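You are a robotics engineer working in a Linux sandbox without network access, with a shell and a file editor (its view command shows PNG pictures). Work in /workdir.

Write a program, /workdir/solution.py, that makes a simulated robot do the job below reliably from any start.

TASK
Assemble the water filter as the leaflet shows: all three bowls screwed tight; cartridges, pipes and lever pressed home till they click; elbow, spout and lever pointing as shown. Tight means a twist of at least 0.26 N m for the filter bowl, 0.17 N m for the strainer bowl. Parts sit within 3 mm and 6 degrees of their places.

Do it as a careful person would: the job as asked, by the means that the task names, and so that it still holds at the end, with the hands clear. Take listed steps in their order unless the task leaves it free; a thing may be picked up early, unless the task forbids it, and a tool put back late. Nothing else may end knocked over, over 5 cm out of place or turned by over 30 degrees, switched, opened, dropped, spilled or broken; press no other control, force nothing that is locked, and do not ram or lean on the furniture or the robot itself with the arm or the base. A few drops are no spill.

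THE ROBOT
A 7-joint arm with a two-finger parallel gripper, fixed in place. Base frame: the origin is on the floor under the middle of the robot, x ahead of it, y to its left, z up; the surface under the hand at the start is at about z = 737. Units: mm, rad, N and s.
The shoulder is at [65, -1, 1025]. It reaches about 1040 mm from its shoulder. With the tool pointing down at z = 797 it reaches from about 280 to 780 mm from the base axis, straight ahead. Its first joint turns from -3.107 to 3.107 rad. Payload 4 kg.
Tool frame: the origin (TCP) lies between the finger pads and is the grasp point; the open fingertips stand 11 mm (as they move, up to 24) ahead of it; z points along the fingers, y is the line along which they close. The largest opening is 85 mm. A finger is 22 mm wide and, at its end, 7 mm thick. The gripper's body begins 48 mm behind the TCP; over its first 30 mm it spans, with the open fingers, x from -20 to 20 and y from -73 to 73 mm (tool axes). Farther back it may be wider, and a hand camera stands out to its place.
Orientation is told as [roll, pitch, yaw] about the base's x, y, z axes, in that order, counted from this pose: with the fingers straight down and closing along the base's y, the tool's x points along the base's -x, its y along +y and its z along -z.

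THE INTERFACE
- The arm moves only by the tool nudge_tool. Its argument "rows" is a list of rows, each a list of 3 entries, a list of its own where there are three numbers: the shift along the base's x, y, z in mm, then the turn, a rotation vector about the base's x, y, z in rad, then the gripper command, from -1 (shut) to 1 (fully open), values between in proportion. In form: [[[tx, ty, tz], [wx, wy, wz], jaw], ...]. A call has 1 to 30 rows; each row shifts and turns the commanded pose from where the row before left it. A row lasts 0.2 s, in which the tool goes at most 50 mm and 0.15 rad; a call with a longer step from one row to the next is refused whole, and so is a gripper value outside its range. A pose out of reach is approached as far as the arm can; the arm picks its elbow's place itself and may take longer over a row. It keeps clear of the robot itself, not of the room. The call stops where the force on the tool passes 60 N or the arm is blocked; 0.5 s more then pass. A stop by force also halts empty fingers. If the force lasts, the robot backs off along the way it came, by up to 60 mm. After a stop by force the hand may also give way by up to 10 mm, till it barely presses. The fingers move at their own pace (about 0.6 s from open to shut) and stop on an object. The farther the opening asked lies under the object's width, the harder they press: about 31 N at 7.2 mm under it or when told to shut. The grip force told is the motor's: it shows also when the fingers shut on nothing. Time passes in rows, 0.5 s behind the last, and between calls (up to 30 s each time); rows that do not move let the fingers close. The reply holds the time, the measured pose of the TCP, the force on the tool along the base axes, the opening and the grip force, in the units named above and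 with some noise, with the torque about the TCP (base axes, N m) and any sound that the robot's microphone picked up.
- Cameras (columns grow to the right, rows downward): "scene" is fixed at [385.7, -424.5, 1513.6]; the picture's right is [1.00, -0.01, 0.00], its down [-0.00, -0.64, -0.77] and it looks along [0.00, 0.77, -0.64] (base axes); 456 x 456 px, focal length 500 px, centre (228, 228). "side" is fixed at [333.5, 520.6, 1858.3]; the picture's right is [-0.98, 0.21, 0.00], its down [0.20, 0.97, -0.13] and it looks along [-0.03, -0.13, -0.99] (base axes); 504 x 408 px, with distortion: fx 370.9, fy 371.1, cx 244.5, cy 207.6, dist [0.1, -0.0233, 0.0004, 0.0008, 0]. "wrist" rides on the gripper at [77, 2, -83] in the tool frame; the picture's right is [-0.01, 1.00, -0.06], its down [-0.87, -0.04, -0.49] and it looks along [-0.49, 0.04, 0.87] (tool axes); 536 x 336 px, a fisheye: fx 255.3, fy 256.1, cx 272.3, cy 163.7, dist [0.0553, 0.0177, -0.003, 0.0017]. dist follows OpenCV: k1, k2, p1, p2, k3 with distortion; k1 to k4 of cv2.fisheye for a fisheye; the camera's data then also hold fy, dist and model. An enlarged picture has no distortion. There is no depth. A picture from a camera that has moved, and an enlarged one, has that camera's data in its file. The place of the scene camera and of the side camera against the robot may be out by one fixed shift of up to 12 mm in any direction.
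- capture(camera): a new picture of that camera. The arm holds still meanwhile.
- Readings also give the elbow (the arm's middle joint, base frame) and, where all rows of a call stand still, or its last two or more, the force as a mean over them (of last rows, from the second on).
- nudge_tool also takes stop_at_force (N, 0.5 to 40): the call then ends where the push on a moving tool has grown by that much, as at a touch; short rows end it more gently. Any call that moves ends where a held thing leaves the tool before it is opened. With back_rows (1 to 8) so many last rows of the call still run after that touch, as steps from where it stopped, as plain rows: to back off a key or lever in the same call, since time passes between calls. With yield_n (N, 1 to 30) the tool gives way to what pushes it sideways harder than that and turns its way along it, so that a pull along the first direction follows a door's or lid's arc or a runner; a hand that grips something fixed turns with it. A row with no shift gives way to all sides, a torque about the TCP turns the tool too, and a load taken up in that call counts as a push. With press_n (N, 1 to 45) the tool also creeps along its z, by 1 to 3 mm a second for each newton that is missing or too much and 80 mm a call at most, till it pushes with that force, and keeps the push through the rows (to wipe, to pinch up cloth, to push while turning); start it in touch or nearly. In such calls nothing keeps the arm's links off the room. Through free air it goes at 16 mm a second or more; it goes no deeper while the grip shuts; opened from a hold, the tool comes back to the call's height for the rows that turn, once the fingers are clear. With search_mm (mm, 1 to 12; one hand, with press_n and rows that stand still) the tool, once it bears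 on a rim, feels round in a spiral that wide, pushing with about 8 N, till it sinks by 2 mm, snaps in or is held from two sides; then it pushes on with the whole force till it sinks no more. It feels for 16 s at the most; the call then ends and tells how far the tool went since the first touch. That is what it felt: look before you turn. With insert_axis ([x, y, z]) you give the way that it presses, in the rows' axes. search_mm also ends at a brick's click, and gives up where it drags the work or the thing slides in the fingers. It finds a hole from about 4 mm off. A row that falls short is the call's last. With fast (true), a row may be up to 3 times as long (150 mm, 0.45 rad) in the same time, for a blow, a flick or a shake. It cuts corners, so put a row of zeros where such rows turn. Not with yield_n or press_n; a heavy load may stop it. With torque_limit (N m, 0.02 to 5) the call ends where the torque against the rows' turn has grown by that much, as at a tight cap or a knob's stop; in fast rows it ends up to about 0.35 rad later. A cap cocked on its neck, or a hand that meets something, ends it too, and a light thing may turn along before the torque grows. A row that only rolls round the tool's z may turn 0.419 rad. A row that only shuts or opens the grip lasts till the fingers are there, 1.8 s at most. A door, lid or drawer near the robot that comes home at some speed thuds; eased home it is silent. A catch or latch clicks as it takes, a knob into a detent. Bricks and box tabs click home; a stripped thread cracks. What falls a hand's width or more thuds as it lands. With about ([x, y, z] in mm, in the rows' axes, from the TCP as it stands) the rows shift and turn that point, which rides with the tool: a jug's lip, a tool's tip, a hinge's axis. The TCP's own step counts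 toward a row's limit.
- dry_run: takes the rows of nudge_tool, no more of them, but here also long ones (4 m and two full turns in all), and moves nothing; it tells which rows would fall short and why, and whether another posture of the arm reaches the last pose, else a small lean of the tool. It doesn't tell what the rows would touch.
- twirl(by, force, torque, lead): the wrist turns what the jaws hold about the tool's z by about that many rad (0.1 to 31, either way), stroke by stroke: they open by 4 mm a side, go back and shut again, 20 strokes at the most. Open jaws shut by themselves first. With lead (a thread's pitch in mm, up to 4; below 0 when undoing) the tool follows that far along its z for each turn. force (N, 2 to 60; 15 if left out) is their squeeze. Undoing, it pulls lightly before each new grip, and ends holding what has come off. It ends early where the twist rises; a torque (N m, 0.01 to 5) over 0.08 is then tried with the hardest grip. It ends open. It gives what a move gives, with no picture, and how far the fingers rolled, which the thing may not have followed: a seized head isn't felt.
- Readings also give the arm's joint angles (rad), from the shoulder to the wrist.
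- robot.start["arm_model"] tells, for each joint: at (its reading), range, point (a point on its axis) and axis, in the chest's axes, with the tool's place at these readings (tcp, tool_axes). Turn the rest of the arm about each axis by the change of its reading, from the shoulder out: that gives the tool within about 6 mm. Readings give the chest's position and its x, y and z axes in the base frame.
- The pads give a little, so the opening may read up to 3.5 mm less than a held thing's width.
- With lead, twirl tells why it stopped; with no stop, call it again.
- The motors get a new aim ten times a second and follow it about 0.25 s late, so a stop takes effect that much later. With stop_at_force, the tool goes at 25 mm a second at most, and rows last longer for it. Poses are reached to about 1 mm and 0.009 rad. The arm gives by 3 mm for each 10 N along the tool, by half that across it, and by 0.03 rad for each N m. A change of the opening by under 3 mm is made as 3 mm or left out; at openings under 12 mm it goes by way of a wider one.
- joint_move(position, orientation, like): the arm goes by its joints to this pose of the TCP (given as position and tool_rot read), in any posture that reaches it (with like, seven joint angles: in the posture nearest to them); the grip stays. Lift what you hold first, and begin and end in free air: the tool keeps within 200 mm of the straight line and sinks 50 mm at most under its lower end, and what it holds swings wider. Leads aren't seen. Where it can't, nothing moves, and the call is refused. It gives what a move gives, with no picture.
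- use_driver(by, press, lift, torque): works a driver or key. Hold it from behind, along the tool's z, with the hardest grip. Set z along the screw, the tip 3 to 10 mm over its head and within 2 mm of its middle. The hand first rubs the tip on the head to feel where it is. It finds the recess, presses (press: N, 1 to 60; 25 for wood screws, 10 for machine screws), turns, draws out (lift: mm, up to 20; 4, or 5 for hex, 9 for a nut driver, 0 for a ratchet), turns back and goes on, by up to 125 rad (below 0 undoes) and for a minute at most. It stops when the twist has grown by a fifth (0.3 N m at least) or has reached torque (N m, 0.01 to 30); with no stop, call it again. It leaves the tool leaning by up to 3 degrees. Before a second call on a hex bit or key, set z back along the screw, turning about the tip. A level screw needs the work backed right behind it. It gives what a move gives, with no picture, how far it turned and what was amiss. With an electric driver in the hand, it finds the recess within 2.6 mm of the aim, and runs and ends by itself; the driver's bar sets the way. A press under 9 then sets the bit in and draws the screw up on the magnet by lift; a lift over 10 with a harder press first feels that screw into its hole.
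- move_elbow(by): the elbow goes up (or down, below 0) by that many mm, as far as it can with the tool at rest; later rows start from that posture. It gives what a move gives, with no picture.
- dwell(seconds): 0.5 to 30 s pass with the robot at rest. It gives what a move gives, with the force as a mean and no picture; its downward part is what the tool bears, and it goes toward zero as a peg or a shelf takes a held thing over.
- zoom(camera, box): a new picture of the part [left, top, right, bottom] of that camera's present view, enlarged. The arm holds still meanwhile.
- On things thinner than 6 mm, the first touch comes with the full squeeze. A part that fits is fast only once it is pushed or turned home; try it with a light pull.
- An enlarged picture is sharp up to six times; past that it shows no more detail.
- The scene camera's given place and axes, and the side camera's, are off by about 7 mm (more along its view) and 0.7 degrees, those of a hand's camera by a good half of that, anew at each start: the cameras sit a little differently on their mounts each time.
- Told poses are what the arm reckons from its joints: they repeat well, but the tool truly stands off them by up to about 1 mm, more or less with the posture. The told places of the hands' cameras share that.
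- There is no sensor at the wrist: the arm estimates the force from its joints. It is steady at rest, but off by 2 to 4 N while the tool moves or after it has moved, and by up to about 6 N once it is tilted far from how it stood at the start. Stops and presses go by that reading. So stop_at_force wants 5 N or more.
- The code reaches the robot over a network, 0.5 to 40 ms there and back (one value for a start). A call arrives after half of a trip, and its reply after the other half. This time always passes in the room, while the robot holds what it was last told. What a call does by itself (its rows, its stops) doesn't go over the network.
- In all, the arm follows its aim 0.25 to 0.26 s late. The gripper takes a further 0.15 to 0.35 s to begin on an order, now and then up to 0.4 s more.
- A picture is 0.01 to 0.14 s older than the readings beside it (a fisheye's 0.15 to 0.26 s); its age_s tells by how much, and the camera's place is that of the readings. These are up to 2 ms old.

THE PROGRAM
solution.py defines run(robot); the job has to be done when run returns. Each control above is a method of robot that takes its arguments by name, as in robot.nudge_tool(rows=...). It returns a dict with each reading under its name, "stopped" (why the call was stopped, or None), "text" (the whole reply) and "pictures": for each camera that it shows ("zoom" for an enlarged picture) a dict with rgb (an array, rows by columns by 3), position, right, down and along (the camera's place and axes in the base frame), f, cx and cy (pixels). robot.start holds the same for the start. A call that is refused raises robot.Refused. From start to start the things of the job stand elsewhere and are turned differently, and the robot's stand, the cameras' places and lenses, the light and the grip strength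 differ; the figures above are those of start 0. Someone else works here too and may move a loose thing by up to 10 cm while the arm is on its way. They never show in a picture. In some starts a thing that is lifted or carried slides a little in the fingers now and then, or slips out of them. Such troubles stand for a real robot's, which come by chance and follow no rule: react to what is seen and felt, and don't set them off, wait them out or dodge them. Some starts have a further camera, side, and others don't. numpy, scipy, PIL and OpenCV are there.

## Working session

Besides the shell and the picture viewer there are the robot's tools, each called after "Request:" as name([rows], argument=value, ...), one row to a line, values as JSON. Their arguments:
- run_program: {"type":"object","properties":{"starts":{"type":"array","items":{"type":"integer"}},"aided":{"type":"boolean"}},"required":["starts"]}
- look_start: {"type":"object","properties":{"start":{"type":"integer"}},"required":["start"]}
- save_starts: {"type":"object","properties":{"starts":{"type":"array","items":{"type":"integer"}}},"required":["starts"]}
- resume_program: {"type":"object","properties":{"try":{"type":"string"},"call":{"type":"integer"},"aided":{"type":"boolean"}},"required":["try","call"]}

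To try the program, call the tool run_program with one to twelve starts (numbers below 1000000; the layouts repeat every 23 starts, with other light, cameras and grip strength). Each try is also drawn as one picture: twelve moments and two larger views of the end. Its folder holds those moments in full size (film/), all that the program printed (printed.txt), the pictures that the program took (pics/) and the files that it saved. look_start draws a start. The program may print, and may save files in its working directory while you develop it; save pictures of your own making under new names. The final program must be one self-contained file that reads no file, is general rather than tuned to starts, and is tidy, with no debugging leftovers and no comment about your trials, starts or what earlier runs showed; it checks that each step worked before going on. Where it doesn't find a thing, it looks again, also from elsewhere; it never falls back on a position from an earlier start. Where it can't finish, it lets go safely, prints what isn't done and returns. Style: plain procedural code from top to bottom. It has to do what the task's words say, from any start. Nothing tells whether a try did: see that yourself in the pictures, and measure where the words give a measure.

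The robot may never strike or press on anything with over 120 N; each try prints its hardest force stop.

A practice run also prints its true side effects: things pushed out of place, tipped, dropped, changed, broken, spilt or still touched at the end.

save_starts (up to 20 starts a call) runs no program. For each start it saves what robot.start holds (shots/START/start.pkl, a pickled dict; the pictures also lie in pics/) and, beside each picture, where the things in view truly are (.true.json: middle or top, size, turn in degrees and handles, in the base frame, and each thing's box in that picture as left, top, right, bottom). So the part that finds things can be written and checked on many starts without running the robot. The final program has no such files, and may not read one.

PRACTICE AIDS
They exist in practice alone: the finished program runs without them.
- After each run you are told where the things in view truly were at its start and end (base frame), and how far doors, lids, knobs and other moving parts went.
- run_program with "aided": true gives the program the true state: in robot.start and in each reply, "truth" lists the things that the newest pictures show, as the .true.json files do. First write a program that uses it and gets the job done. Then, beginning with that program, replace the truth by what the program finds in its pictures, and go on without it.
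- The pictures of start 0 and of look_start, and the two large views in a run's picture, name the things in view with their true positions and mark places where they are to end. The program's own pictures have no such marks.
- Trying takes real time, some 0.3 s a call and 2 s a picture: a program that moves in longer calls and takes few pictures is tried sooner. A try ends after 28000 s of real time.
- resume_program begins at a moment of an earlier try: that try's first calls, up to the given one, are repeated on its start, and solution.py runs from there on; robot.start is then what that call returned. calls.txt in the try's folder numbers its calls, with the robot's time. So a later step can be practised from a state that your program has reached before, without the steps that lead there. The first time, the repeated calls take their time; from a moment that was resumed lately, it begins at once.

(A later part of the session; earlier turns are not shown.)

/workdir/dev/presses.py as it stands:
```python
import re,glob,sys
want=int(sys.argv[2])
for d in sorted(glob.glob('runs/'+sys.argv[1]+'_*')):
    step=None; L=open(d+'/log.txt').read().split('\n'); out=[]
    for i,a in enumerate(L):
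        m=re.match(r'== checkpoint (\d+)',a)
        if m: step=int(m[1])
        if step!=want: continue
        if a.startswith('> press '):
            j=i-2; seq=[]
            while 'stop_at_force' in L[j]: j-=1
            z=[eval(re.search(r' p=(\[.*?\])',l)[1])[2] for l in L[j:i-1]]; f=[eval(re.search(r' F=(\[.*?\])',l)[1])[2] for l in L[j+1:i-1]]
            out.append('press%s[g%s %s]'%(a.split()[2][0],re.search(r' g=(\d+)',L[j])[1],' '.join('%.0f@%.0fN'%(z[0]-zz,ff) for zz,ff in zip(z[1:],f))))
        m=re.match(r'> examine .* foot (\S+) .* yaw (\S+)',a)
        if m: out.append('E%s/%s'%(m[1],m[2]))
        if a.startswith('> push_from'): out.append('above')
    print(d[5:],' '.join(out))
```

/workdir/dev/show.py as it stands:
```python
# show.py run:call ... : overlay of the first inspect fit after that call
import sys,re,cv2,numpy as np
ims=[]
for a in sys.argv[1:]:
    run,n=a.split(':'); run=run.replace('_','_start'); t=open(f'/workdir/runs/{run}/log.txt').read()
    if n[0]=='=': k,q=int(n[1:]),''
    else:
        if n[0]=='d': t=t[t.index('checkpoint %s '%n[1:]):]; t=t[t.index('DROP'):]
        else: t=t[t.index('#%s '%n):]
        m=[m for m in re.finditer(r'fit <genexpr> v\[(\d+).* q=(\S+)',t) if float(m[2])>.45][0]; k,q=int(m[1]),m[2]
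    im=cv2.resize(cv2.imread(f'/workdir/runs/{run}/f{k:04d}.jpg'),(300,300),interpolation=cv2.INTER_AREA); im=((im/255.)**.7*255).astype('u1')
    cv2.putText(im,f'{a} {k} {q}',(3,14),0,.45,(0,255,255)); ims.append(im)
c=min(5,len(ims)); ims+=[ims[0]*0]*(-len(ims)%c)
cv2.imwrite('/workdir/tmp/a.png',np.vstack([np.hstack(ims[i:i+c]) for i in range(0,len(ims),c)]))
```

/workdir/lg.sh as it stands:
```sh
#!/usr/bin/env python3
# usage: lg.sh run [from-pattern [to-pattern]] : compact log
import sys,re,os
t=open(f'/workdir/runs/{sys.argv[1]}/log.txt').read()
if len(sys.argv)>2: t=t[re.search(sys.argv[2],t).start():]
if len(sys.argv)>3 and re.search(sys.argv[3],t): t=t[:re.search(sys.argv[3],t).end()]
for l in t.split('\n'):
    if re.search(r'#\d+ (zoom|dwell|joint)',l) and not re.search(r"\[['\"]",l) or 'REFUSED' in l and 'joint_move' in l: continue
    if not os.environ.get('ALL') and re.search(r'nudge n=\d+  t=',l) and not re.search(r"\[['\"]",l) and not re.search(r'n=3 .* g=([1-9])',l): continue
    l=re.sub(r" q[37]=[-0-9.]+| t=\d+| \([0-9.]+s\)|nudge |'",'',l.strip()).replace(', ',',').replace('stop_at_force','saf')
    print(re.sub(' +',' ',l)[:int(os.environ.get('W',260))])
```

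```bash
cd /workdir && cat src/80_grip.py src/85_hand.py
```

```text
# ---------------------------------------------------------------- choosing grips

def grips_at(points, closing, width, tilts, depths, cost=0.0, rolls=(0 * Z,), corners=()):
    """Rows of point, approach, closing line, width, depth, offset and cost.

    The tilt counts from the part's -z, else its -x. The point lies a depth behind the middle of the fingertips, or as
    far inside one of their `corners`, which lets tilted fingers reach a part that lies low. On a round piece, the
    grips are also turned by the `rolls`.
    """
    first = -X if closing[2] > 0.5 else -Z
    bites = [(depth, 0) for depth in depths] + [(depth, side * (11 - depth)) for depth in corners for side in (-1, 1)]
    axes = [(turn(roll) @ turn(closing * np.radians(tilt)) @ first, turn(roll) @ closing,
             abs(tilt) / 200 + np.linalg.norm(roll)) for roll in rolls for tilt in tilts]
    return [[*point, *approach, *(line * side), width, depth, offset,
             cost + skew + (max(depths) - depth + abs(offset) / 3) / 12 + 0.4 * max(4 - depth, 0)]
            for point in points for approach, line, skew in axes for depth, offset in bites for side in (-1, 1)]


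def grip_table(name):
    fan, both_ways = range(0, 181, 15), range(-180, 180, 15)
    slight, full = np.c_[[0, -0.22, 0.22, -0.44, 0.44]], np.c_[[0, -0.25, 0.25, -0.6, 0.6, -1.1, 1.1, 1.57]]
    if "ring" in name:
        return (grips_at([Z * 2], Y, 56.2, [0, 12, 24, 45, 70], [1, 2, 3, 4])
                + grips_at([(0, 24.1, 2)], Y, 8, [-15, 0, 15], [1, 2, 3, 4], 1.5, slight * X, [1.5]))
    if "cartridge" in name:
        return grips_at([Z * 22, Z * 48, Z * 62, Z * 76], Y, 31.2, fan, [5, 9, 13])
    if "filter bowl" in name:
        return grips_at([Z * 30, Z * 54, Z * 70, Z * 86], Y, 53.4, fan, [10, 17])
    if "strainer bowl" in name:
        return grips_at([Z * 30, Z * 40], Y, 36.6, fan, [6, 10, 14]) + grips_at([Z * 27], Z, 54, [0], [8], 1.0)
    if "gauze" in name:
        return (grips_at([Z * 14, Z * 32], Y, 19.6, fan, [4, 7], corners=[5])
                + grips_at([Z * 22], Z, 44, [0], [2, 5], 1.0, corners=[5]))
    if "link" in name:
        return (grips_at([Z * 56], Y, 12, range(-45, 46, 15), [6, 9])
                + grips_at([Z * 36], X, 68, both_ways, [4], 1.0, corners=[3])
                + grips_at([Z * 56], Z, 12, both_ways, [4], 1.0, full * X, [3])
                + grips_at([(-28, 0, 25), (28, 0, 25)], X, 12, both_ways, [4], 2.0, full * Z, [3]))
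    if "elbow" in name:
        return (grips_at([Z * 46], Y, 18, range(-45, 46, 15), [9], 0.0, slight * Z)
                + grips_at([(14.1, 0, 46)], X, 46.2, both_ways, [4.5, 6], 0.3, slight[:3] * Z / 2, [4.5, 6])
                + grips_at([Z * 12, Z * 24], X, 11.6, both_ways, [3, 4.5], 0.8, full * Z, [3])
                + grips_at([(29, 0, 46)], Z, 10.6, both_ways, [3, 5], 0.8, full * X, [4]))
    if "lever" in name:
        return (grips_at([Z * 12], Y, 23.8, both_ways, [3, 7], 0.0, np.outer(range(-4, 5), Z / 4))
                + grips_at([(13.9, 0, 16)], X, 51.6, both_ways, [3, 8], 1.0, slight[:3] * Z, [2.5, 5])
                + grips_at([Z * 10.5], Z, 21, both_ways, [3, 7], 2.0))
    return (grips_at([(2, 0, 122)], Y, 12, range(-30, 46, 15), [14])
            + grips_at([(8.8, 0, 141)], Y, 12, range(-15, 91, 15), [11], 0.5)
            + grips_at([(36, 0, 150)], Y, 12, range(-60, 61, 15), [8], 1.5, slight * X)
            + grips_at([Z * 50, Z * 100], X, 12, both_ways, [4], 3.0, full * Z, [3])
            + grips_at([(36, 0, 150)], Z, 12, both_ways, [4], 3.0, slight * X, [3]))


def clears_part(job, kind, hold, opening):
    """Whether the hand, at a pose in a part's frame, is clear of that part."""
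    balls = np.vstack([hand_balls(job, opening), finger_balls(opening)])
    return min((distance_to(solid, carry(hold, balls[:, :3])) - balls[:, 3]).min() for solid in kind.solids) > 1


def grips_of(job, part):
    """The grips of a part. `hold` is the tool's pose in the part's frame, `point` lies between the pads."""
    if not hasattr(part.kind, "grips"):
        part.kind.grips = []
        for row in np.array(grip_table(part.name)):
            point, approach, closing, width = row[:3] * job.scale, row[3:6], row[6:9], row[9] * job.scale
            depth, offset, cost = row[10:]
            axes = frame(approach, np.cross(closing, approach))
            hold = pose(point, axes) @ pose((offset, 0, depth - fingertip(width)))
            if clears_part(job, part.kind, hold, width + 4):
                part.kind.grips.append(Record(hold=hold, point=point, width=width, cost=cost, askew=None))
    return part.kind.grips


def grips_for_corner(job, part):
    """More grips for a part in a tight place: at finer tilts, and begun askew, so that the fingers turn it straight."""
    grips, up = [], part.pose[2, :3]
    for grip in grips_of(job, part):
        if part.kind.round or grip.hold[:3, 2] @ up < -0.7 and abs(grip.hold[:3, 1] @ up) < 0.55:
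            skews = (-5, 6) if grip.width < 14 and abs(up[2]) < 0.5 else (0, 1)
            for tilt, skew in lattice((-1, 2), skews) * [0.087, 0.14]:
                hold = turned_about(grip.hold, grip.point, grip.hold[:3, 1] * tilt)
                askew = Record(hold=turned_about(hold, grip.point, up * skew), cost=grip.cost + 3 * abs(skew),
                               width=grip.width / np.cos(skew) + 22 * np.tan(abs(skew)))
                if clears_part(job, part.kind, askew.hold, askew.width + 8):
                    grips.append(Record(hold=hold, point=grip.point, width=grip.width, cost=grip.cost, askew=askew))
    return grips


def way_out(tools):
    """The steepest way up that keeps to the plane between the fingers."""
    return unit(Z - tools[..., :3, 1] * tools[..., 2:3, 1])


def pose_costs(job, part, tools, width, leeway=0.0):
    """How awkward each tool pose is for taking or leaving a part; infinite where it can't be done.

    With `leeway`, the hand may come that many mm nearer to things.
    """
    costs = np.full(len(tools), np.inf)
    opening = min(width + 9, FULL_OPENING)
    fingers, hand = np.vstack([finger_balls(width), finger_balls(opening)]), hand_balls(job, opening)
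    lowest = carry(tools, fingers[:, :3])[..., 2].min(1) - job.level
    left = np.flatnonzero((tools[:, 2, 2] < 0.1) & (np.abs(tools[:, 2, 1]) < 0.55) & (lowest > -0.2 - min(leeway, 1.1)))
    if not len(left):
        return costs
    joints, slack = joints_for(job.arm, tools[left])
    total = 2 * np.maximum(0.45 - slack, 0) + np.maximum(np.abs(joints[:, 6]) - 2.2, 0) + 2 * np.abs(tools[left, 2, 1])
    total += np.maximum(1.0 - lowest[left], 0)
    clear = (slack > max(0.08 - 0.02 * leeway, 0.03)) & (forearm_gaps(job, joints) > 10 - 2 * leeway)
    for rise in (0, 60, 20, 40):
        left, total = left[clear], total[clear]
        if not len(left):
            return costs
        raised = tools[left]
        raised[:, :3, 3] += way_out(raised) * rise
        near = gaps_of(job, fingers, raised, (part.name, "table"))
        far = gaps_of(job, hand, raised, (part.name,))
        total += 0.25 * np.maximum(1 - near / 8, 0) + 0.4 * np.maximum(1 - far / 22, 0) ** 2
        total += np.maximum(1.5 - near, 0) + 0.5 * np.maximum(4 - far, 0)
        slack = joints_for(job.arm, raised)[1]
        clear = (near > 0.3 - leeway) & (far > 1 - leeway) & (slack > max(0.06 - 0.02 * leeway, 0.02))
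    balls = np.vstack([fingers, hand])
    for solid in job.clutter:
        total += np.clip(-(distance_to(solid, carry(tools[left], balls[:, :3])) - balls[:, 3]).min(1) / 8, 0, 4)
    costs[left[clear]] = total[clear]
    return costs


def grip_costs(job, part, grips, poses, extra=0.0, leeway=0.0):
    """For each of some poses of a part and each grip, the cost of having the hand there."""
    costs = np.zeros((len(poses), len(grips)))
    widths = np.array([grip.width for grip in grips])
    for width in set(widths):
        tools = np.array(poses)[:, None] @ np.array([grip.hold for grip in grips])[widths == width]
        some = pose_costs(job, part, tools.reshape(-1, 4, 4), width, leeway)
        costs[:, widths == width] = some.reshape(len(poses), -1)
    return costs + np.reshape(extra, (-1, 1)) + np.array([grip.cost for grip in grips]) / 2


def likenesses(part, where):
    """The poses that can't be told from this one."""
    return spins(where, 24 if part.kind.round else 1)


def free_spots(job, part):
    """Three places on the worktop, at an easy reach, where a part may be laid down."""
    points = carry(job.worktop, lattice(*zip(job.extent[0] + 65, job.extent[1] - 65, (15, 15)), (4, 5)))
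    solids = [solid for name, solids in job.solids.items() if name not in ("table", part.name) for solid in solids]
    room = np.min([distance_to(solid, points) for solid in solids], 0)
    merit = np.minimum(room, part.kind.size + 45) - 0.15 * np.abs(np.hypot(points[:, 0], points[:, 1]) - 520)
    spots = []
    for _ in range(3):
        spots.append(points[merit.argmax()] - 4 * Z)
        merit[np.linalg.norm(points - spots[-1], axis=1) < 90] = -np.inf
    return spots


def lowest_point(kind, poses):
    return (carry(poses, kind.balls[:, :3])[..., 2] - kind.balls[:, 3]).min(-1)


def rests_at(job, part, spot):
    """The poses in which a part may be laid down at a spot, clear of all else."""
    poses = np.array([pose(spot, turn(Z * yaw)) @ lie for lie in part.kind.rests[:2 if part.kind.round else None]
                      for yaw in np.arange(0, 6.2, 7 if part.kind.round and abs(lie[2, 2]) > 0.9 else np.pi / 4)])
    grounded = lowest_point(part.kind, poses) < job.level + 2
    return poses[grounded & (gaps_of(job, part.kind.balls, poses, ("table", part.name)) > 8)]


def best_moves(grips, starts, take, goals, leave, final):
    total = take.min(0) + leave.min(0)
    return [Record(cost=total[k], grip=grips[k], start=starts[take[:, k].argmin()], goal=goals[leave[:, k].argmin()],
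                   final=final) for k in np.argsort(total)[:6] if np.isfinite(total[k])]


def plan_moves(job, part, goals, extra=0.0):
    """Ways to take a part to one of some poses, or to a rest from where that is easier; the best first.

    Failing those, or with no goals, ways just to get it out of where it lies.
    """
    grips, starts = grips_of(job, part), likenesses(part, part.pose)
    take = grip_costs(job, part, grips, starts)
    more = grips_for_corner(job, part) if take.min() > 1.8 else []
    for leeway in (0, 3, 7) if more else ():
        costs = grip_costs(job, part, [grip.askew for grip in more], starts, 0.0, leeway)
        best = np.argsort(costs.min(0))[:30]
        grips, take = grips + [more[k] for k in best], np.hstack([take, costs[:, best]])
        if np.isfinite(take.min()):
            break
    leave = np.full((len(goals), len(grips)), np.nan) if goals else np.zeros((1, len(grips)))

    def leaving(taking):
        """The costs at the goals, worked out only for the grips that can be taken."""
        new = np.flatnonzero(np.isfinite(taking.min(0)) & np.isnan(leave[0]))
        if len(new):
            leave[:, new] = grip_costs(job, part, [grips[k] for k in new], goals, extra)
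        return np.where(np.isnan(leave), np.inf, leave)

    moves = best_moves(grips, starts, take, goals, leaving(take), True) if goals else []
    for spot in free_spots(job, part):
        if min((move.cost for move in moves), default=np.inf) < 2.6 or np.isinf(take).all():
            break
        for where in rests_at(job, part, spot):
            between = likenesses(part, where)
            there = grip_costs(job, part, grips, between)
            onward = min((there.min(0) + leaving(there).min(0)).min(), job.chance.uniform(8, 11)) + 1.0
            moves += best_moves(grips, starts, take, between, there + onward, False)[:1]
    moves = moves or best_moves(grips, starts, take, [None], np.zeros((1, len(grips))), False)
    return sorted(moves, key=lambda move: move.cost)

# ---------------------------------------------------------------- taking and leaving parts

SQUEEZE = {"seal ring": 2.2, "strainer gauze": 5.0}  # mm under the width
FIRM = 9.0  # the same for rigid parts


def stand_still(job, count, **options):
    reply = job.robot.nudge_tool(rows=[[[0, 0, 0], [0, 0, 0], job.jaw]] * count, **options)
    note(job, reply, None if options else job.aim, braced=True)


def set_jaws(job, opening):
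    job.jaw = float(np.clip(2 * opening / FULL_OPENING - 1, -1, 1))
    stand_still(job, 3)


def drawn_back(job, tool):
    """Where the open hand best goes to get clear of a part: steeply up, or else back along its fingers."""
    balls = np.vstack([finger_balls(job.opening), hand_balls(job, job.opening)])
    ways = [np.array([shifted(tool, unit(way_out(tool) - back * tool[:3, 2]) * far) for far in range(10, 61, 10)])
            for back in (0, 1, 6)]
    return max(ways, key=lambda way: min(gaps_of(job, balls, way, ("table",)).min(), 2))[-1]


def rise(job):
    return glide(job, drawn_back(job, job.aim), 14)


def hold(job, part, where):
    """Notes that a part is in the hand, at this pose."""
    job.held, job.within = part, inverse(job.tool) @ where
    job.load = np.column_stack([carry(job.within, part.kind.balls[:, :3]), part.kind.balls[:, 3]])
    part.racked = part.seated = False
    set_pose(job, part, None)


def held_pose(job):
    return job.tool @ job.within


def roomy_opening(job, part, where, tool, width):
    """The widest opening, within reason, at which the fingers clear what is round a part."""
    tools = np.array([shifted(tool, way_out(tool) * height) for height in (0, 20, 40)])
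    for spare in (22, 16, 12):
        opening = min(width + spare, FULL_OPENING)
        balls = np.vstack([finger_balls(opening), hand_balls(job, opening)])
        gap = gaps_of(job, balls, tools, (part.name, "table")).min()
        if gap > 5 and clears_part(job, part.kind, inverse(where) @ tool, opening):
            return opening
    return width + 8


def reach_for(job, part, where, grip):
    """Brings the open fingers round a part, with a last look on the way. Gives the part's pose, or None."""
    tool = where @ grip.hold
    set_jaws(job, roomy_opening(job, part, where, tool, grip.width))
    if not travel(job, drawn_back(job, tool)):
        return None
    rest(job)
    view = snap(job, part.last, part.kind.size + 15)
    seen, share = fit_pose([view], part.kind, where, (0.7, 0.7, 0.01, 0.001, 0.001, 0.02), screens_for(job, part.name))
    if share < 0.36:
        return None
    if not glide(job, seen @ grip.hold, 12, stop_at_force=9):
        rise(job)
        return None
    return seen


def touch_round(job, width):
    """Shuts the fingers across a ring so lightly that it still fits over its neck, which may take a few goes."""
    asked = width - 1.6
    set_jaws(job, asked)
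    for _ in range(3):
        miss = width - 1.35 - job.opening
        if not 0.4 < abs(miss) < 3:
            break
        set_jaws(job, width + 12)
        asked += 0.6 * miss
        set_jaws(job, asked)


def grasp(job, part, where, grip):
    """Grips a part. False if it isn't there, or isn't held."""
    begun = grip.askew or grip
    where = reach_for(job, part, where, begun)
    if where is None:
        return False
    if "ring" in part.name and grip.width > 30:
        touch_round(job, grip.width)
    else:
        set_jaws(job, grip.width - SQUEEZE.get(part.name.rstrip(" 12"), FIRM))
    if abs(job.opening + 1 - grip.width) > 4:
        set_jaws(job, max(job.opening, begun.width) + 8)
        rise(job)
        return False
    hold(job, part, where @ begun.hold @ inverse(grip.hold))
    job.grip, job.gripped = grip, job.opening
    return True


def see_in_hand(job):
    """Measures how the held part sits between the fingers. False if it is no longer there."""
    rest(job)
    kind, where = job.held.kind, held_pose(job)
    if job.opening < job.gripped - 4 and job.opening < (job.jaw + 1) * FULL_OPENING / 2 + 1.5:
        return False
    middle = carry(where, kind.balls[:, :3].mean(0))
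    views = [snap(job, middle, kind.size + 25)] + second_view(job, middle, kind.size + 25)
    squash = (job.grip.width - job.opening) / 56 if "ring" in job.held.name and job.opening > 30 else 0.0
    oval = np.diag([1 + 0.92 * squash, 1 - squash, 1, 1])
    pads, others = job.tool @ pose(14 * Z), screens_for(job, job.held.name)
    shifts = lattice((-15, 16, 2.5), (0, 1), (-15, 16, 2.5)) @ pads[:3, :3].T
    by_hub = job.held.name in ("inlet elbow", "tap lever")
    skew, yaws = (0.03, np.arange(-5, 6) * 0.08) if by_hub else (0.008, [])
    stayed = fit_pose(views, kind, where @ oval, (0.8, 0.5, 0.8, skew, 0.6 / kind.size, skew), others, pads)
    for most in (8, 30):
        swivels = [pads[:3, 1] * 0.06 * k for k in sorted(range(-most, most + 1), key=abs)]
        poses = [turned_about(where, pads[:3, 3], swivel) @ oval for swivel in swivels]
        poses += [where @ pose(axes=turn(Z * yaw)) for yaw in yaws]
        slid = fit_among(views, kind, poses, shifts, (1.5, 0.5, 1.5, skew, 0.05, skew), others, pads)
        if max(slid[1], stayed[1]) > 0.5:
            break
    where, share = slid if slid[1] > stayed[1] + (0.04 if slid[1] > SURE else 0.15) else stayed
    if share > 0.5:
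        hold(job, job.held, where @ inverse(oval))
    return share > 0.6 or "ring" not in job.held.name


def let_go(job):
    """Opens the fingers and lifts them off the part."""
    part, where = job.held, held_pose(job)
    set_jaws(job, roomy_opening(job, part, where, job.tool, job.opening + 1))
    job.held, job.load = None, np.zeros((0, 4))
    set_pose(job, part, where)
    rise(job)


def give_up_for_lost(job):
    """Notes that the held part has left the fingers somewhere under the hand."""
    part = job.held
    part.strayed, part.last = True, np.array([*job.tool[:2, 3], job.level])
    job.held, job.load = None, np.zeros((0, 4))
    rest(job, 3)


def hover(job, goals, extra, height):
    """Brings the held part over the handiest of some poses, and makes sure how it sits. Gives that pose, or None."""
    part = job.held
    for _ in range(4 if len(goals) else 0):
        tools = np.array(goals) @ inverse(job.within)
        turning = [np.linalg.norm(difference(job.tool, tool)[1]) for tool in tools]
        costs = np.min([pose_costs(job, part, tools, job.opening, leeway) + leeway for leeway in (0, 2)], 0)
        costs += extra + 0.05 * np.array(turning)
        usable = (k for k in np.argsort(costs)[:6] if np.isfinite(costs[k]))
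        best = next((k for k in usable if plan_way(job, shifted(tools[k], Z * height)) is not None), None)
        if best is None:
            return None
        arrived = travel(job, shifted(tools[best], Z * height))
        if not see_in_hand(job):
            give_up_for_lost(job)
            return None
        if not arrived:
            unlike = np.array([np.linalg.norm(difference(tools[best], tool)[1]) for tool in tools])
            extra = extra + 4 * np.maximum(1 - unlike, 0)
        elif apart(part.kind, held_pose(job), shifted(goals[best], Z * height)) < 5:
            return goals[best]
    return None


def lead_to(job, where, step=12.0, **options):
    """Takes the held part straight to a pose."""
    return glide(job, where @ inverse(job.within), step, **options)


def lay_down(job, planned=None):
    """Lays the held part on the worktop: at a planned pose, else at rest at a free spot, else as it is held."""
    part, where = job.held, held_pose(job)
    spots = free_spots(job, part)
    foot = np.array([*carry(where, part.kind.middle)[:2], lowest_point(part.kind, where)])
    at_rest = [like for spot in spots for lie in rests_at(job, part, spot) for like in likenesses(part, lie)]
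    as_held = [spun @ shifted(where, -foot) for spot in spots for spun in spins(pose(spot), 12)]
    for poses in ([] if planned is None else [planned], at_rest, as_held):
        goal = hover(job, poses, 0.0, 25)
        if not job.held:
            return
        if goal is not None:
            if lead_to(job, shifted(goal, 5 * Z), stop_at_force=8):
                lead_to(job, shifted(goal, -0.5 * Z), 1.2, stop_at_force=7)
            break
    else:
        where = held_pose(job)
        lead_to(job, shifted(where, Z * (job.level - lowest_point(part.kind, where))), stop_at_force=7)
    part.strayed = True
    let_go(job)
```

View /workdir/tmp/a.png

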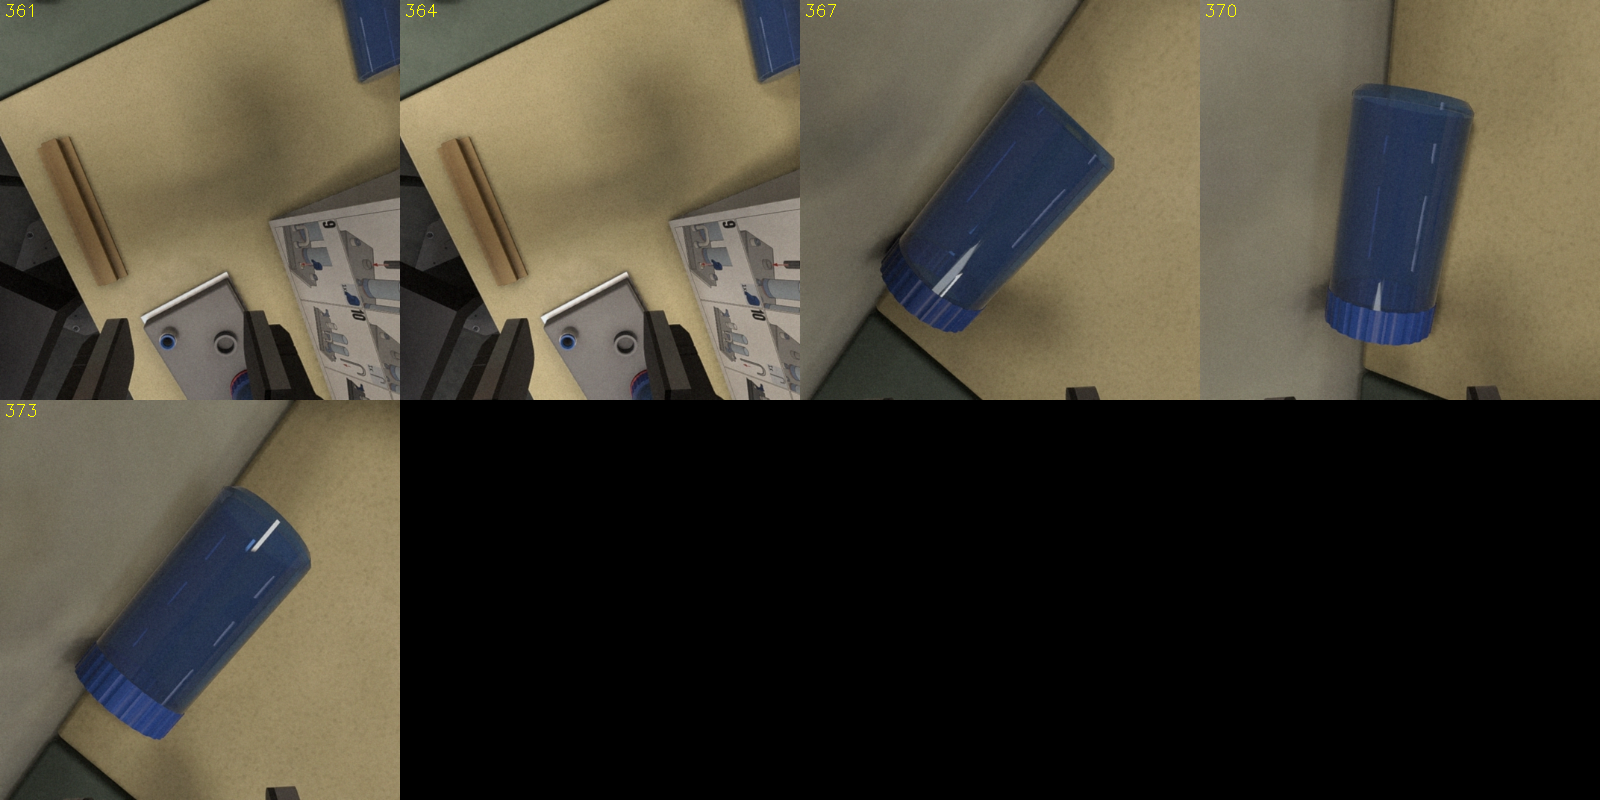

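```bash
cd /workdir && cat dev/lib.py | head -80; grep -n "leaflet" src/50_room.py | head -30; grep -n "wall" src/*.py | head
```

```text
import glob,os,pickle,sys,time,json
exec(''.join(open(f).read() for f in sorted(glob.glob('/workdir/src/*.py'))))
from PIL import Image
sys.path.insert(0,'/workdir')
from mont import mont
np.set_printoptions(precision=2,suppress=True,linewidth=170)
def loadv(f):
    d=pickle.load(open(f,'rb')); d['rgb']=cv2.imdecode(d['rgb'],1); d['file']=f; d.setdefault('arm',[]); d['play']=1.2 if d.get('camera')=='scene' else .25; return Record(**d)
def V(run,*ns): return [loadv(f'/workdir/runs/{run}/v{n:04d}.pkl') for n in ns]
def J(run,name):
    job=Record(**pickle.load(open(f'/workdir/runs/{run}/c_{name}.pkl','rb'))[1]); job.kinds=kit_shapes(job.scale)
    for p in job.parts.values(): p.kind=job.kinds[p.name.rstrip(' 12')]; p.blanks=[]; set_pose(job,p,p.pose)
    return job
def views(run,tag=None):
    vs=[loadv(f) for f in sorted(glob.glob(f'/workdir/runs/{run}/v*.pkl'))]
    return [v for v in vs if tag is None or v.tag==tag or (isinstance(tag,tuple) and v.tag in tag)]
def label(im,t):
    im=im.copy(); cv2.putText(im,str(t),(4,16),0,.55,(255,255,0),1); return im
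def cached(run):
    job=pickle.load(open('/workdir/tmp/cache.pkl','rb'))[run]; vs=views(run)
    for v in vs: v.pose=v.told@job.correction
    return job,vs
RUNS=sorted((os.path.basename(d) for d in glob.glob('/workdir/runs/008*')),key=lambda s:int(s.split('start')[1])%23)
def ortho(v,P,lo,hi,res,step,gamma=.7):
    g=np.stack(np.meshgrid(np.arange(lo[0],hi[0],res),np.arange(hi[1],lo[1],-res),[0.]),-1)[:,:,0]
    im=sample(v.rgb,project(v,carry(P,g))); im=((im/255.)**gamma*255).astype('u1')
    for x in np.arange(np.ceil(lo[0]/step)*step,hi[0],step):
        for y in np.arange(np.ceil(lo[1]/step)*step,hi[1],step): cv2.circle(im,(int(round((x-lo[0])/res)),int(round((hi[1]-y)/res))),1,(255,255,0),-1)
        cv2.putText(im,'%d'%x,(int((x-lo[0])/res)-8,10),0,.33,(255,255,255))
    for y in np.arange(np.ceil(lo[1]/step)*step,hi[1],step): cv2.putText(im,'%d'%y,(0,int((hi[1]-y)/res)+3),0,.33,(255,255,255))
    return im
def room_others(job):
    L,w=job.leaflet; s=job.scale
    foot=pose(L[:3,3],frame(Z,L[:3,0]))
    return [box(L,[-.505*w,0,-3],[.505*w,.73*w,0]),box(foot,[-.505*w,0,0],[.505*w,.459*w,8]),box(job.manifold,np.array([-160,-66,0])*s,np.array([160,66,33])*s)]
def draw(v,kind,where,im=None,col=(0,255,0)):
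    im=v.rgb.copy() if im is None else im
    for p in project(v,carry(where,outline(kind,where,v.pose[:3,3])[0])): cv2.circle(im,(int(p[0]*8),int(p[1]*8)),6,col,-1,cv2.LINE_AA,3)
    return im
def crop(v,im,point,half,size=300):
    c=project(v,point); h=half/pixel_size(v,point); k=size/2/h
    return cv2.warpAffine(im,np.array([[k,0,size/2-k*c[0]],[0,k,size/2-k*c[1]]]),(size,size))
def fits(run):
    f=open(f'/workdir/runs/{run}/fits.pkl','rb'); out=[]
    while True:
        try: out.append(pickle.load(f))
        except EOFError: return out
129:def find_leaflet(job, view):
130:    """The frame of the leaning leaflet (x along its foot, y up its face) and its width, found by its ruled grid."""
182:def set_leaflet(job, face, width, spare):
183:    job.solids["leaflet"] = [box(face, [-0.505 * width - spare, -20, -0.7 * width],
205:    """Measures the manifold, the worktop and the leaflet. Gives pictures of the worktop, or None."""
211:    set_leaflet(job, job.worktop @ pose(80 * Y, turn(X * (np.pi / 2 - LEAFLET_LEAN))), 440, 20)
224:    set_leaflet(job, *find_leaflet(job, view), 2)
229:    job.solids["next leaflets"] = [box(job.worktop @ lean, (right + 28, 0, -300), (right + 600, 330, 0)),
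src/50_room.py:109:    """The worktop's frame (x along its front edge, y to the wall), and its extent in that frame."""
src/50_room.py:214:    job.solids["wall"] = [box(job.worktop, (-2000, 300, 0), (2000, 900, 2000))]
src/50_room.py:218:    job.solids["wall"] = [box(job.worktop, (-2000, 220, 0), (2000, 900, 2000))]
src/50_room.py:228:    job.solids["wall"] = [box(job.worktop, (-2000, back, 0), (2000, 900, 2000))]
src/60_kit.py:61:    wall = [box(where, (23.1, -5.4, 0), (27.7, 5.4, 4)) for where in spins(np.eye(4), 16)]
src/60_kit.py:63:    ring.append(Record(solids=wall, edges=[], flanks=rod(Z * 0, Z * 4, 28.1).flanks))
```

```bash
cd /workdir
ALL=1 W=200 ./lg.sh 027_start65 'checkpoint 10' 'STEP 10' 2>/dev/null | head -90
```

```text
checkpoint 10 695 real 3814
fit fit_near v[701,704] q=0.79 d=[-0.7 0.3 0.4] rot=[-0.0,0.0,-0.01]
> plan_moves tap lever [(4.3,tilt 35 w 25,True)] @704
#705 n=3 p=[763.1,208.7,913.8] F=[2.14,-0.79,-1.57] M=[0.19,0.23,0.1] w=32.7 g=0.2 
fit reach_for v[709] q=0.86 d=[-0.2 0.4 -0. ] rot=[-0.0,-0.0,0.01]
#710 n=6 {saf: 9} p=[799.5,267.2,761.9] F=[-0.9,0.7,0.2] M=[-0.24,-0.08,-0.13] w=32.7 g=0.1 
#711 n=3 p=[799.5,267.2,762.0] F=[-0.99,0.71,0.41] M=[-0.23,-0.07,-0.12] w=25.1 g=66.5 
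#712 n=7 {saf: 12} p=[800.0,267.1,823.2] F=[0.6,1.1,0.6] M=[-0.33,0.15,-0.26] w=25.1 g=65.9 
fit see_in_hand v[717,718] q=0.80 d=[ 0. -0.4 -0.1] rot=[0.0,0.0,-0.0]
fit see_in_hand v[717,718] q=0.82 d=[ 0.1 -0.4 -0.4] rot=[0.03,-0.01,-0.0]
fit track_manifold v[719,720] q=0.69 d=[ 1.7 0.2 -0. ] rot=[0.0,0.0,0.0]
#721 n=2 {saf: 9} p=[517.9,171.7,823.8] F=[1.5,1.4,-0.3] M=[-0.26,0.18,0.05] w=25.1 g=65.9 
#722 n=1 {saf: 9} p=[518.1,171.7,818.5] F=[1.8,-0.3,-1.1] M=[0.05,0.17,0.11] w=25.1 g=65.4 
#723 n=12 {saf: 7} p=[518.2,171.7,808.0] F=[0.3,-0.6,0.9] M=[-0.12,0.1,0.01] w=25.1 g=66.0 
> put_on_seat True foot [ 0.3 0.1 43.6] @723
#724 n=3 p=[518.3,171.7,807.9] F=[0.37,-0.57,0.93] M=[-0.12,0.1,0.02] w=24.7 g=85.0 
#725 n=16 {saf: 40.0} p=[517.9,171.9,803.4] F=[2.9,2.6,24.5] M=[-0.17,0.25,-0.21] w=25.1 g=85.1 [heard: snap]
#726 n=1 p=[517.8,172.0,803.4] F=[3.3,2.5,-3.8] M=[-0.19,-0.05,-0.19] w=25.1 g=86.5 
> press True @726
#727 n=3 p=[517.8,172.0,803.4] F=[0.36,1.8,-0.17] M=[-0.19,0.05,-0.07] w=47.9 g=0.0 
#728 n=5 p=[516.2,171.8,865.3] F=[2.2,1.9,-1.7] M=[-0.17,0.14,-0.14] w=47.9 g=0.1 
fit track_manifold v[736] q=0.85 d=[0.4 0.1 0. ] rot=[0.0,-0.0,-0.0]
fit examine v[731,734,735] q=0.85 d=[ 1. -0.9 0.6] rot=[-0.0,-0.0,0.1]
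> examine tap lever True off [0. 0.] foot 39.8 tilt 0.3 yaw -84.2 @736
#737 n=3 p=[541.3,123.7,908.4] F=[1.21,1.36,-0.14] M=[-0.37,0.13,-0.01] w=33.1 g=0.0 
fit reach_for v[740] q=0.84 d=[-0.1 0.3 -0. ] rot=[0.0,-0.0,0.0]
#741 n=5 {saf: 9} p=[520.6,181.0,807.3] F=[2.0,-0.9,2.4] M=[0.15,0.16,0.16] w=33.1 g=0.1 
#742 n=3 p=[520.7,180.8,807.5] F=[2.07,-1.82,2.77] M=[0.1,0.21,0.12] w=25.5 g=79.3 
#743 n=2 {torque_limit: 0.6} p=[520.5,180.6,807.7] F=[3.7,-2.2,-7.3] M=[0.18,0.19,0.37] w=25.1 g=77.9 
fit see_in_hand v[745,746] q=0.84 d=[ 0.9 -0.7 -0.8] rot=[0.01,-0.0,0.08]
fit see_in_hand v[745,746] q=0.84 d=[ 0.8 -0.8 -1.1] rot=[0.01,-0.01,0.08]
#747 n=1 {torque_limit: 0.6} p=[520.4,180.9,807.9] F=[3.9,-1.6,-10.4] M=[0.07,0.58,0.28] w=24.7 g=75.7 
fit see_in_hand v[749,750] q=0.80 d=[ 0.6 -1. -0.3] rot=[0.01,0.01,0.09]
fit see_in_hand v[749,750] q=0.83 d=[ 0.5 -1.2 -0.6] rot=[0.0,0.01,0.11]
#751 n=1 {torque_limit: 0.6} p=[520.7,181.1,808.1] F=[1.2,-2.0,-8.1] M=[0.1,0.02,0.48] w=25.1 g=74.1 
fit see_in_hand v[753,754] q=0.80 d=[ 0.5 -1. -0.2] rot=[0.0,-0.0,0.08]
fit see_in_hand v[753,754] q=0.82 d=[ 0.4 -1.1 -0.5] rot=[-0.0,-0.0,0.09]
#755 n=1 {torque_limit: 0.6} p=[520.7,181.0,808.3] F=[1.8,-2.0,-7.5] M=[0.24,0.29,0.5] w=25.1 g=72.0 
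#756 n=3 p=[520.9,180.6,808.6] F=[1.56,-2.73,0.78] M=[0.24,0.35,0.12] w=34.6 g=0.0 
#757 n=5 p=[520.1,181.3,871.4] F=[2.7,0.0,0.4] M=[-0.06,0.27,-0.02] w=34.6 g=0.1 
> point_and_press tap lever False @757
fit track_manifold v[765] q=0.85 d=[0.1 0. 0. ] rot=[0.0,-0.0,-0.0]
fit examine v[760,763,764] q=0.84 d=[ 1. -0.8 -0.3] rot=[-0.0,-0.0,0.1]
> examine tap lever True off [-0. 0.1] foot 39.1 tilt 0.2 yaw -84.2 @765
#766 n=3 p=[541.5,123.0,908.9] F=[-0.47,-0.73,1.1] M=[-0.12,-0.03,-0.19] w=47.1 g=0.1 
fit reach_for v[769] q=0.78 d=[-0.5 0. 0. ] rot=[0.0,-0.0,0.01]
#770 n=6 {saf: 9} p=[519.9,176.3,805.9] F=[1.9,1.2,2.0] M=[-0.31,0.15,0.09] w=47.1 g=0.0 
#771 n=3 p=[519.8,176.3,805.9] F=[1.11,0.44,1.84] M=[-0.28,0.04,-0.01] w=25.1 g=70.2 
#772 n=2 {torque_limit: 0.6} p=[519.4,176.5,806.1] F=[3.6,-1.4,-9.0] M=[0.19,0.14,0.58] w=25.1 g=68.9 
fit see_in_hand v[774,775] q=0.58 d=[ 0.1 -0.3 -0.1] rot=[0.0,-0.0,0.02]
fit see_in_hand v[774,775] q=0.68 d=[ 0.9 -0.7 -0.2] rot=[-0.0,0.0,0.09]
#776 n=1 {torque_limit: 0.6} p=[519.0,177.0,806.1] F=[1.4,-2.3,-12.2] M=[0.1,0.32,0.68] w=25.1 g=70.2 
fit see_in_hand v[778,779] q=0.58 d=[-0.2 -0.5 -0.5] rot=[-0.0,-0.01,0.02]
fit see_in_hand v[778,779] q=0.70 d=[ 0.5 -1.2 -0.5] rot=[-0.0,-0.0,0.09]
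#780 n=1 {torque_limit: 0.6} p=[518.6,177.4,806.3] F=[2.4,-1.4,-12.8] M=[0.07,0.34,0.8] w=24.7 g=71.7 
fit see_in_hand v[782,783] q=0.58 d=[ 0.1 -0.4 -0.2] rot=[-0.0,-0.01,0.03]
fit see_in_hand v[782,783] q=0.67 d=[ 0.6 -1.1 -0.1] rot=[0.0,0.0,0.09]
#784 n=1 {torque_limit: 0.6} p=[518.2,177.5,806.5] F=[0.1,-0.5,-13.4] M=[0.24,0.32,0.89] w=25.1 g=74.1 
#785 n=3 p=[518.2,177.5,806.6] F=[2.41,-0.81,-1.85] M=[0.05,0.66,0.17] w=47.9 g=0.1 
#786 n=5 p=[519.0,176.6,870.2] F=[-0.2,0.0,0.1] M=[-0.06,-0.03,0.0] w=47.9 g=0.0 
> point_and_press tap lever False @786
fit track_manifold v[794] q=0.86 d=[-1.7 -0.3 0. ] rot=[0.0,-0.0,-0.01]
fit examine v[789,792,793] q=0.83 d=[ 1.2 -1. 1.8] rot=[-0.0,-0.0,0.1]
> examine tap lever True off [0.2 0.2] foot 40.7 tilt 0.0 yaw -84.0 @794
#795 n=3 p=[460.3,198.4,907.9] F=[3.76,-0.56,-1.16] M=[0.08,0.23,-0.07] w=32.7 g=0.1 
fit reach_for v[799] q=0.83 d=[ 0.5 0.7 -0. ] rot=[-0.0,0.0,0.0]
#800 n=6 {saf: 9} p=[519.7,181.2,807.8] F=[0.9,-1.9,0.9] M=[0.21,0.03,0.02] w=32.7 g=0.0 
#801 n=3 p=[520.3,181.2,808.6] F=[1.14,-1.33,1.21] M=[0.12,0.17,0.02] w=25.5 g=72.9 
#802 n=2 {torque_limit: 0.6} p=[519.5,180.2,808.5] F=[1.0,-1.9,-7.1] M=[0.06,0.03,0.36] w=25.1 g=72.2 
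fit see_in_hand v[804,805] q=0.83 d=[ 1.4 -0.3 -1.3] rot=[0.01,-0.0,0.08]
fit see_in_hand v[804,805] q=0.83 d=[ 1.3 -0.3 -1.6] rot=[0.01,-0.0,0.08]
#806 n=1 {torque_limit: 0.6} p=[520.5,180.8,808.6] F=[1.6,-0.8,-9.5] M=[-0.01,0.19,0.32] w=24.7 g=69.2 
fit see_in_hand v[808,809] q=0.71 d=[ 0.5 -1.1 0.1] rot=[0.01,-0.0,0.09]
fit see_in_hand v[808,809] q=0.82 d=[ 0.1 -1.5 -0.6] rot=[0.0,0.0,0.11]
#810 n=1 {torque_limit: 0.6} p=[520.4,180.7,808.8] F=[2.0,-0.9,-6.8] M=[0.0,0.25,0.39] w=25.1 g=67.3 
fit see_in_hand v[812,813] q=0.82 d=[ 0.9 -0.9 -0.3] rot=[0.0,0.0,0.09]
fit see_in_hand v[812,813] q=0.84 d=[ 0.8 -1. -0.4] rot=[-0.0,-0.0,0.1]
#814 n=1 {torque_limit: 0.6} p=[520.2,180.5,808.9] F=[0.7,-1.2,-6.8] M=[-0.08,-0.18,0.64] w=25.1 g=66.5 
#815 n=3 p=[520.2,180.3,809.0] F=[1.31,-0.7,-0.51] M=[-0.01,0.22,0.16] w=34.6 g=0.0 
#816 n=5 p=[519.3,180.3,871.3] F=[1.9,-0.8,1.2] M=[0.04,0.21,0.04] w=34.6 g=0.1 
> point_and_press tap lever False @816
fit track_manifold v[824] q=0.85 d=[0.5 0.1 0. ] rot=[0.0,-0.0,0.0]
fit examine v[819,822,823] q=0.84 d=[ 1. -0.8 0.9] rot=[-0.0,-0.0,0.09]
> examine tap lever True off [0.1 0.2] foot 40.0 tilt 0.2 yaw -84.2 @824
#825 n=3 p=[540.1,122.7,908.1] F=[1.52,0.68,0.73] M=[-0.21,0.21,-0.01] w=34.6 g=0.1 
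fit reach_for v[828] q=0.84 d=[-0. 0.3 -0. ] rot=[0.0,-0.0,0.0]
#829 n=6 {saf: 9} p=[519.7,180.5,806.9] F=[1.4,-0.7,2.2] M=[0.06,0.2,0.14] w=34.6 g=0.0 
#830 n=3 p=[519.7,180.5,807.2] F=[1.34,-0.66,2.28] M=[0.07,0.2,0.14] w=25.5 g=79.4 
#831 n=2 {torque_limit: 0.6} p=[519.0,179.9,807.1] F=[1.1,0.4,-6.6] M=[0.11,0.02,0.49] w=25.1 g=78.2 
fit see_in_hand v[833,834] q=0.83 d=[ 1.4 -0.5 -1. ] rot=[0.01,-0.0,0.09]
```

```bash
cd /workdir && python dev/show.py 027_65:=709 027_65:=717 027_65:=718 027_65:=731 027_65:=734 2>&1 | tail -3; python dev/presses.py 027 10; python dev/presses.py 025 10; python dev/presses.py 021 10; python dev/presses.py 020 10
```

```text
027_start58 pressT[g75 4@24N] E40.1/-91.0
027_start59 pressT[g33 4@20N] E39.7/-90.4
027_start60 pressT[g76 4@25N] E39.3/-89.1
027_start61 pressT[g39 4@21N] E39.3/-90.4
027_start62 pressT[g64 4@27N] E39.1/-89.7
027_start63 pressT[g93 3@27N] E39.4/-90.3
027_start64 
027_start65 pressT[g85 4@24N] E39.8/-84.2 E39.1/-84.2 E40.7/-84.0 E40.0/-84.2 E39.8/-84.1 pressF[g87 0@14N 0@30N 0@-0N] E40.0/-84.1 E39.7/-84.1 E40.1/-84.1 E39.7/-84.2 E40.2/-84.1 E39.8/-84.3 E40.1/-84.3 E39.8/-84.2 E40.0/-84.2
027_start66 pressT[g76 3@25N 4@39N] E39.8/-90.5
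027_start67 E40.5/-88.4 pressT[g57 4@29N] E39.0/-89.1
027_start68 pressT[g31 4@20N] E39.4/-90.6
027_start70 E40.8/-29.4 pressT[g80 3@29N] E39.3/-88.7
025_start31 pressT[g47 4@25N 7@32N] E39.3/-90.1
025_start32 pressT[g32 3@22N] E39.8/-90.4
025_start33 pressT[g63 3@27N 6@37N] E39.4/-90.2
025_start34 E40.7/-177.9 E41.1/-90.0 pressT[g43 5@25N 6@36N] above E39.4/-89.8
025_start35 pressT[g92 2@25N] E39.2/-90.3
025_start36 pressT[g65 2@23N 4@37N] E39.6/-90.4
025_start37 pressT[g64 3@30N 7@39N] E38.9/-89.5
025_start38 pressT[g39 3@24N 4@36N] E39.3/-90.1
025_start39 pressT[g38 6@22N] E38.7/-89.6
025_start40 pressT[g87 3@26N] E39.3/-90.2
025_start41 pressT[g29 3@28N 4@42N] E39.3/-90.5
025_start43 pressF[g31 3@26N 7@32N 11@42N 11@4N] E40.7/-90.6 pressT[g23 3@26N 4@39N] above E39.3/-90.5
021_start12 pressT[g53 0@26N 1@40N] E39.8/-91.0
021_start13 pressF[g33 4@20N 10@24N 11@37N 11@4N] E40.9/-91.3 pressT[g33 4@23N 5@33N] above E39.4/-91.4
021_start14 pressT[g84 3@30N 4@43N] E39.2/-90.1
021_start15 E40.7/-105.3 pressT[g62 4@21N] E39.1/-88.7
021_start16 pressT[g61 3@28N 4@42N] E39.3/-89.8
021_start17 E40.9/-61.4 pressT[g52 4@32N] E39.3/-88.9
021_start18 pressF[g67 0@27N 0@44N 0@1N] E39.7/-90.3
021_start19 pressT[g67 3@24N 4@42N] E39.4/-90.0
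021_start21 E41.1/-88.6 pressT[g43 1@29N] E39.5/-90.0
021_start22 pressT[g40 2@26N] E39.1/-90.7
021_start69 pressT[g51 4@24N] E39.0/-89.5
020_start46 pressT[g87 4@25N] E39.6/-89.7
020_start47 E40.0/-31.6 pressT[g61 4@31N] E38.8/-90.8
020_start48 pressF[g36 3@21N 7@28N 12@38N 12@3N] E40.3/-89.3 pressT[g20 4@22N 5@33N] above E39.2/-89.2
020_start49 pressT[g62 5@20N] E38.9/-91.5
020_start50 pressT[g41 3@29N 3@44N] E38.7/-91.1
020_start51 pressT[g37 4@22N] E39.8/-90.6
020_start52 pressT[g34 4@24N] E39.4/-90.6
020_start53 pressT[g72 4@31N] E39.5/-90.2
020_start54 pressT[g81 4@27N 5@43N] E39.1/-89.8
020_start55 pressT[g33 2@27N 4@38N] E39.2/-90.0
020_start56 pressT[g52 3@26N] E39.2/-90.0
020_start57 E40.6/-162.6 E40.7/-88.6 pressT[g51 4@22N 5@36N] above E39.7/-88.5
```

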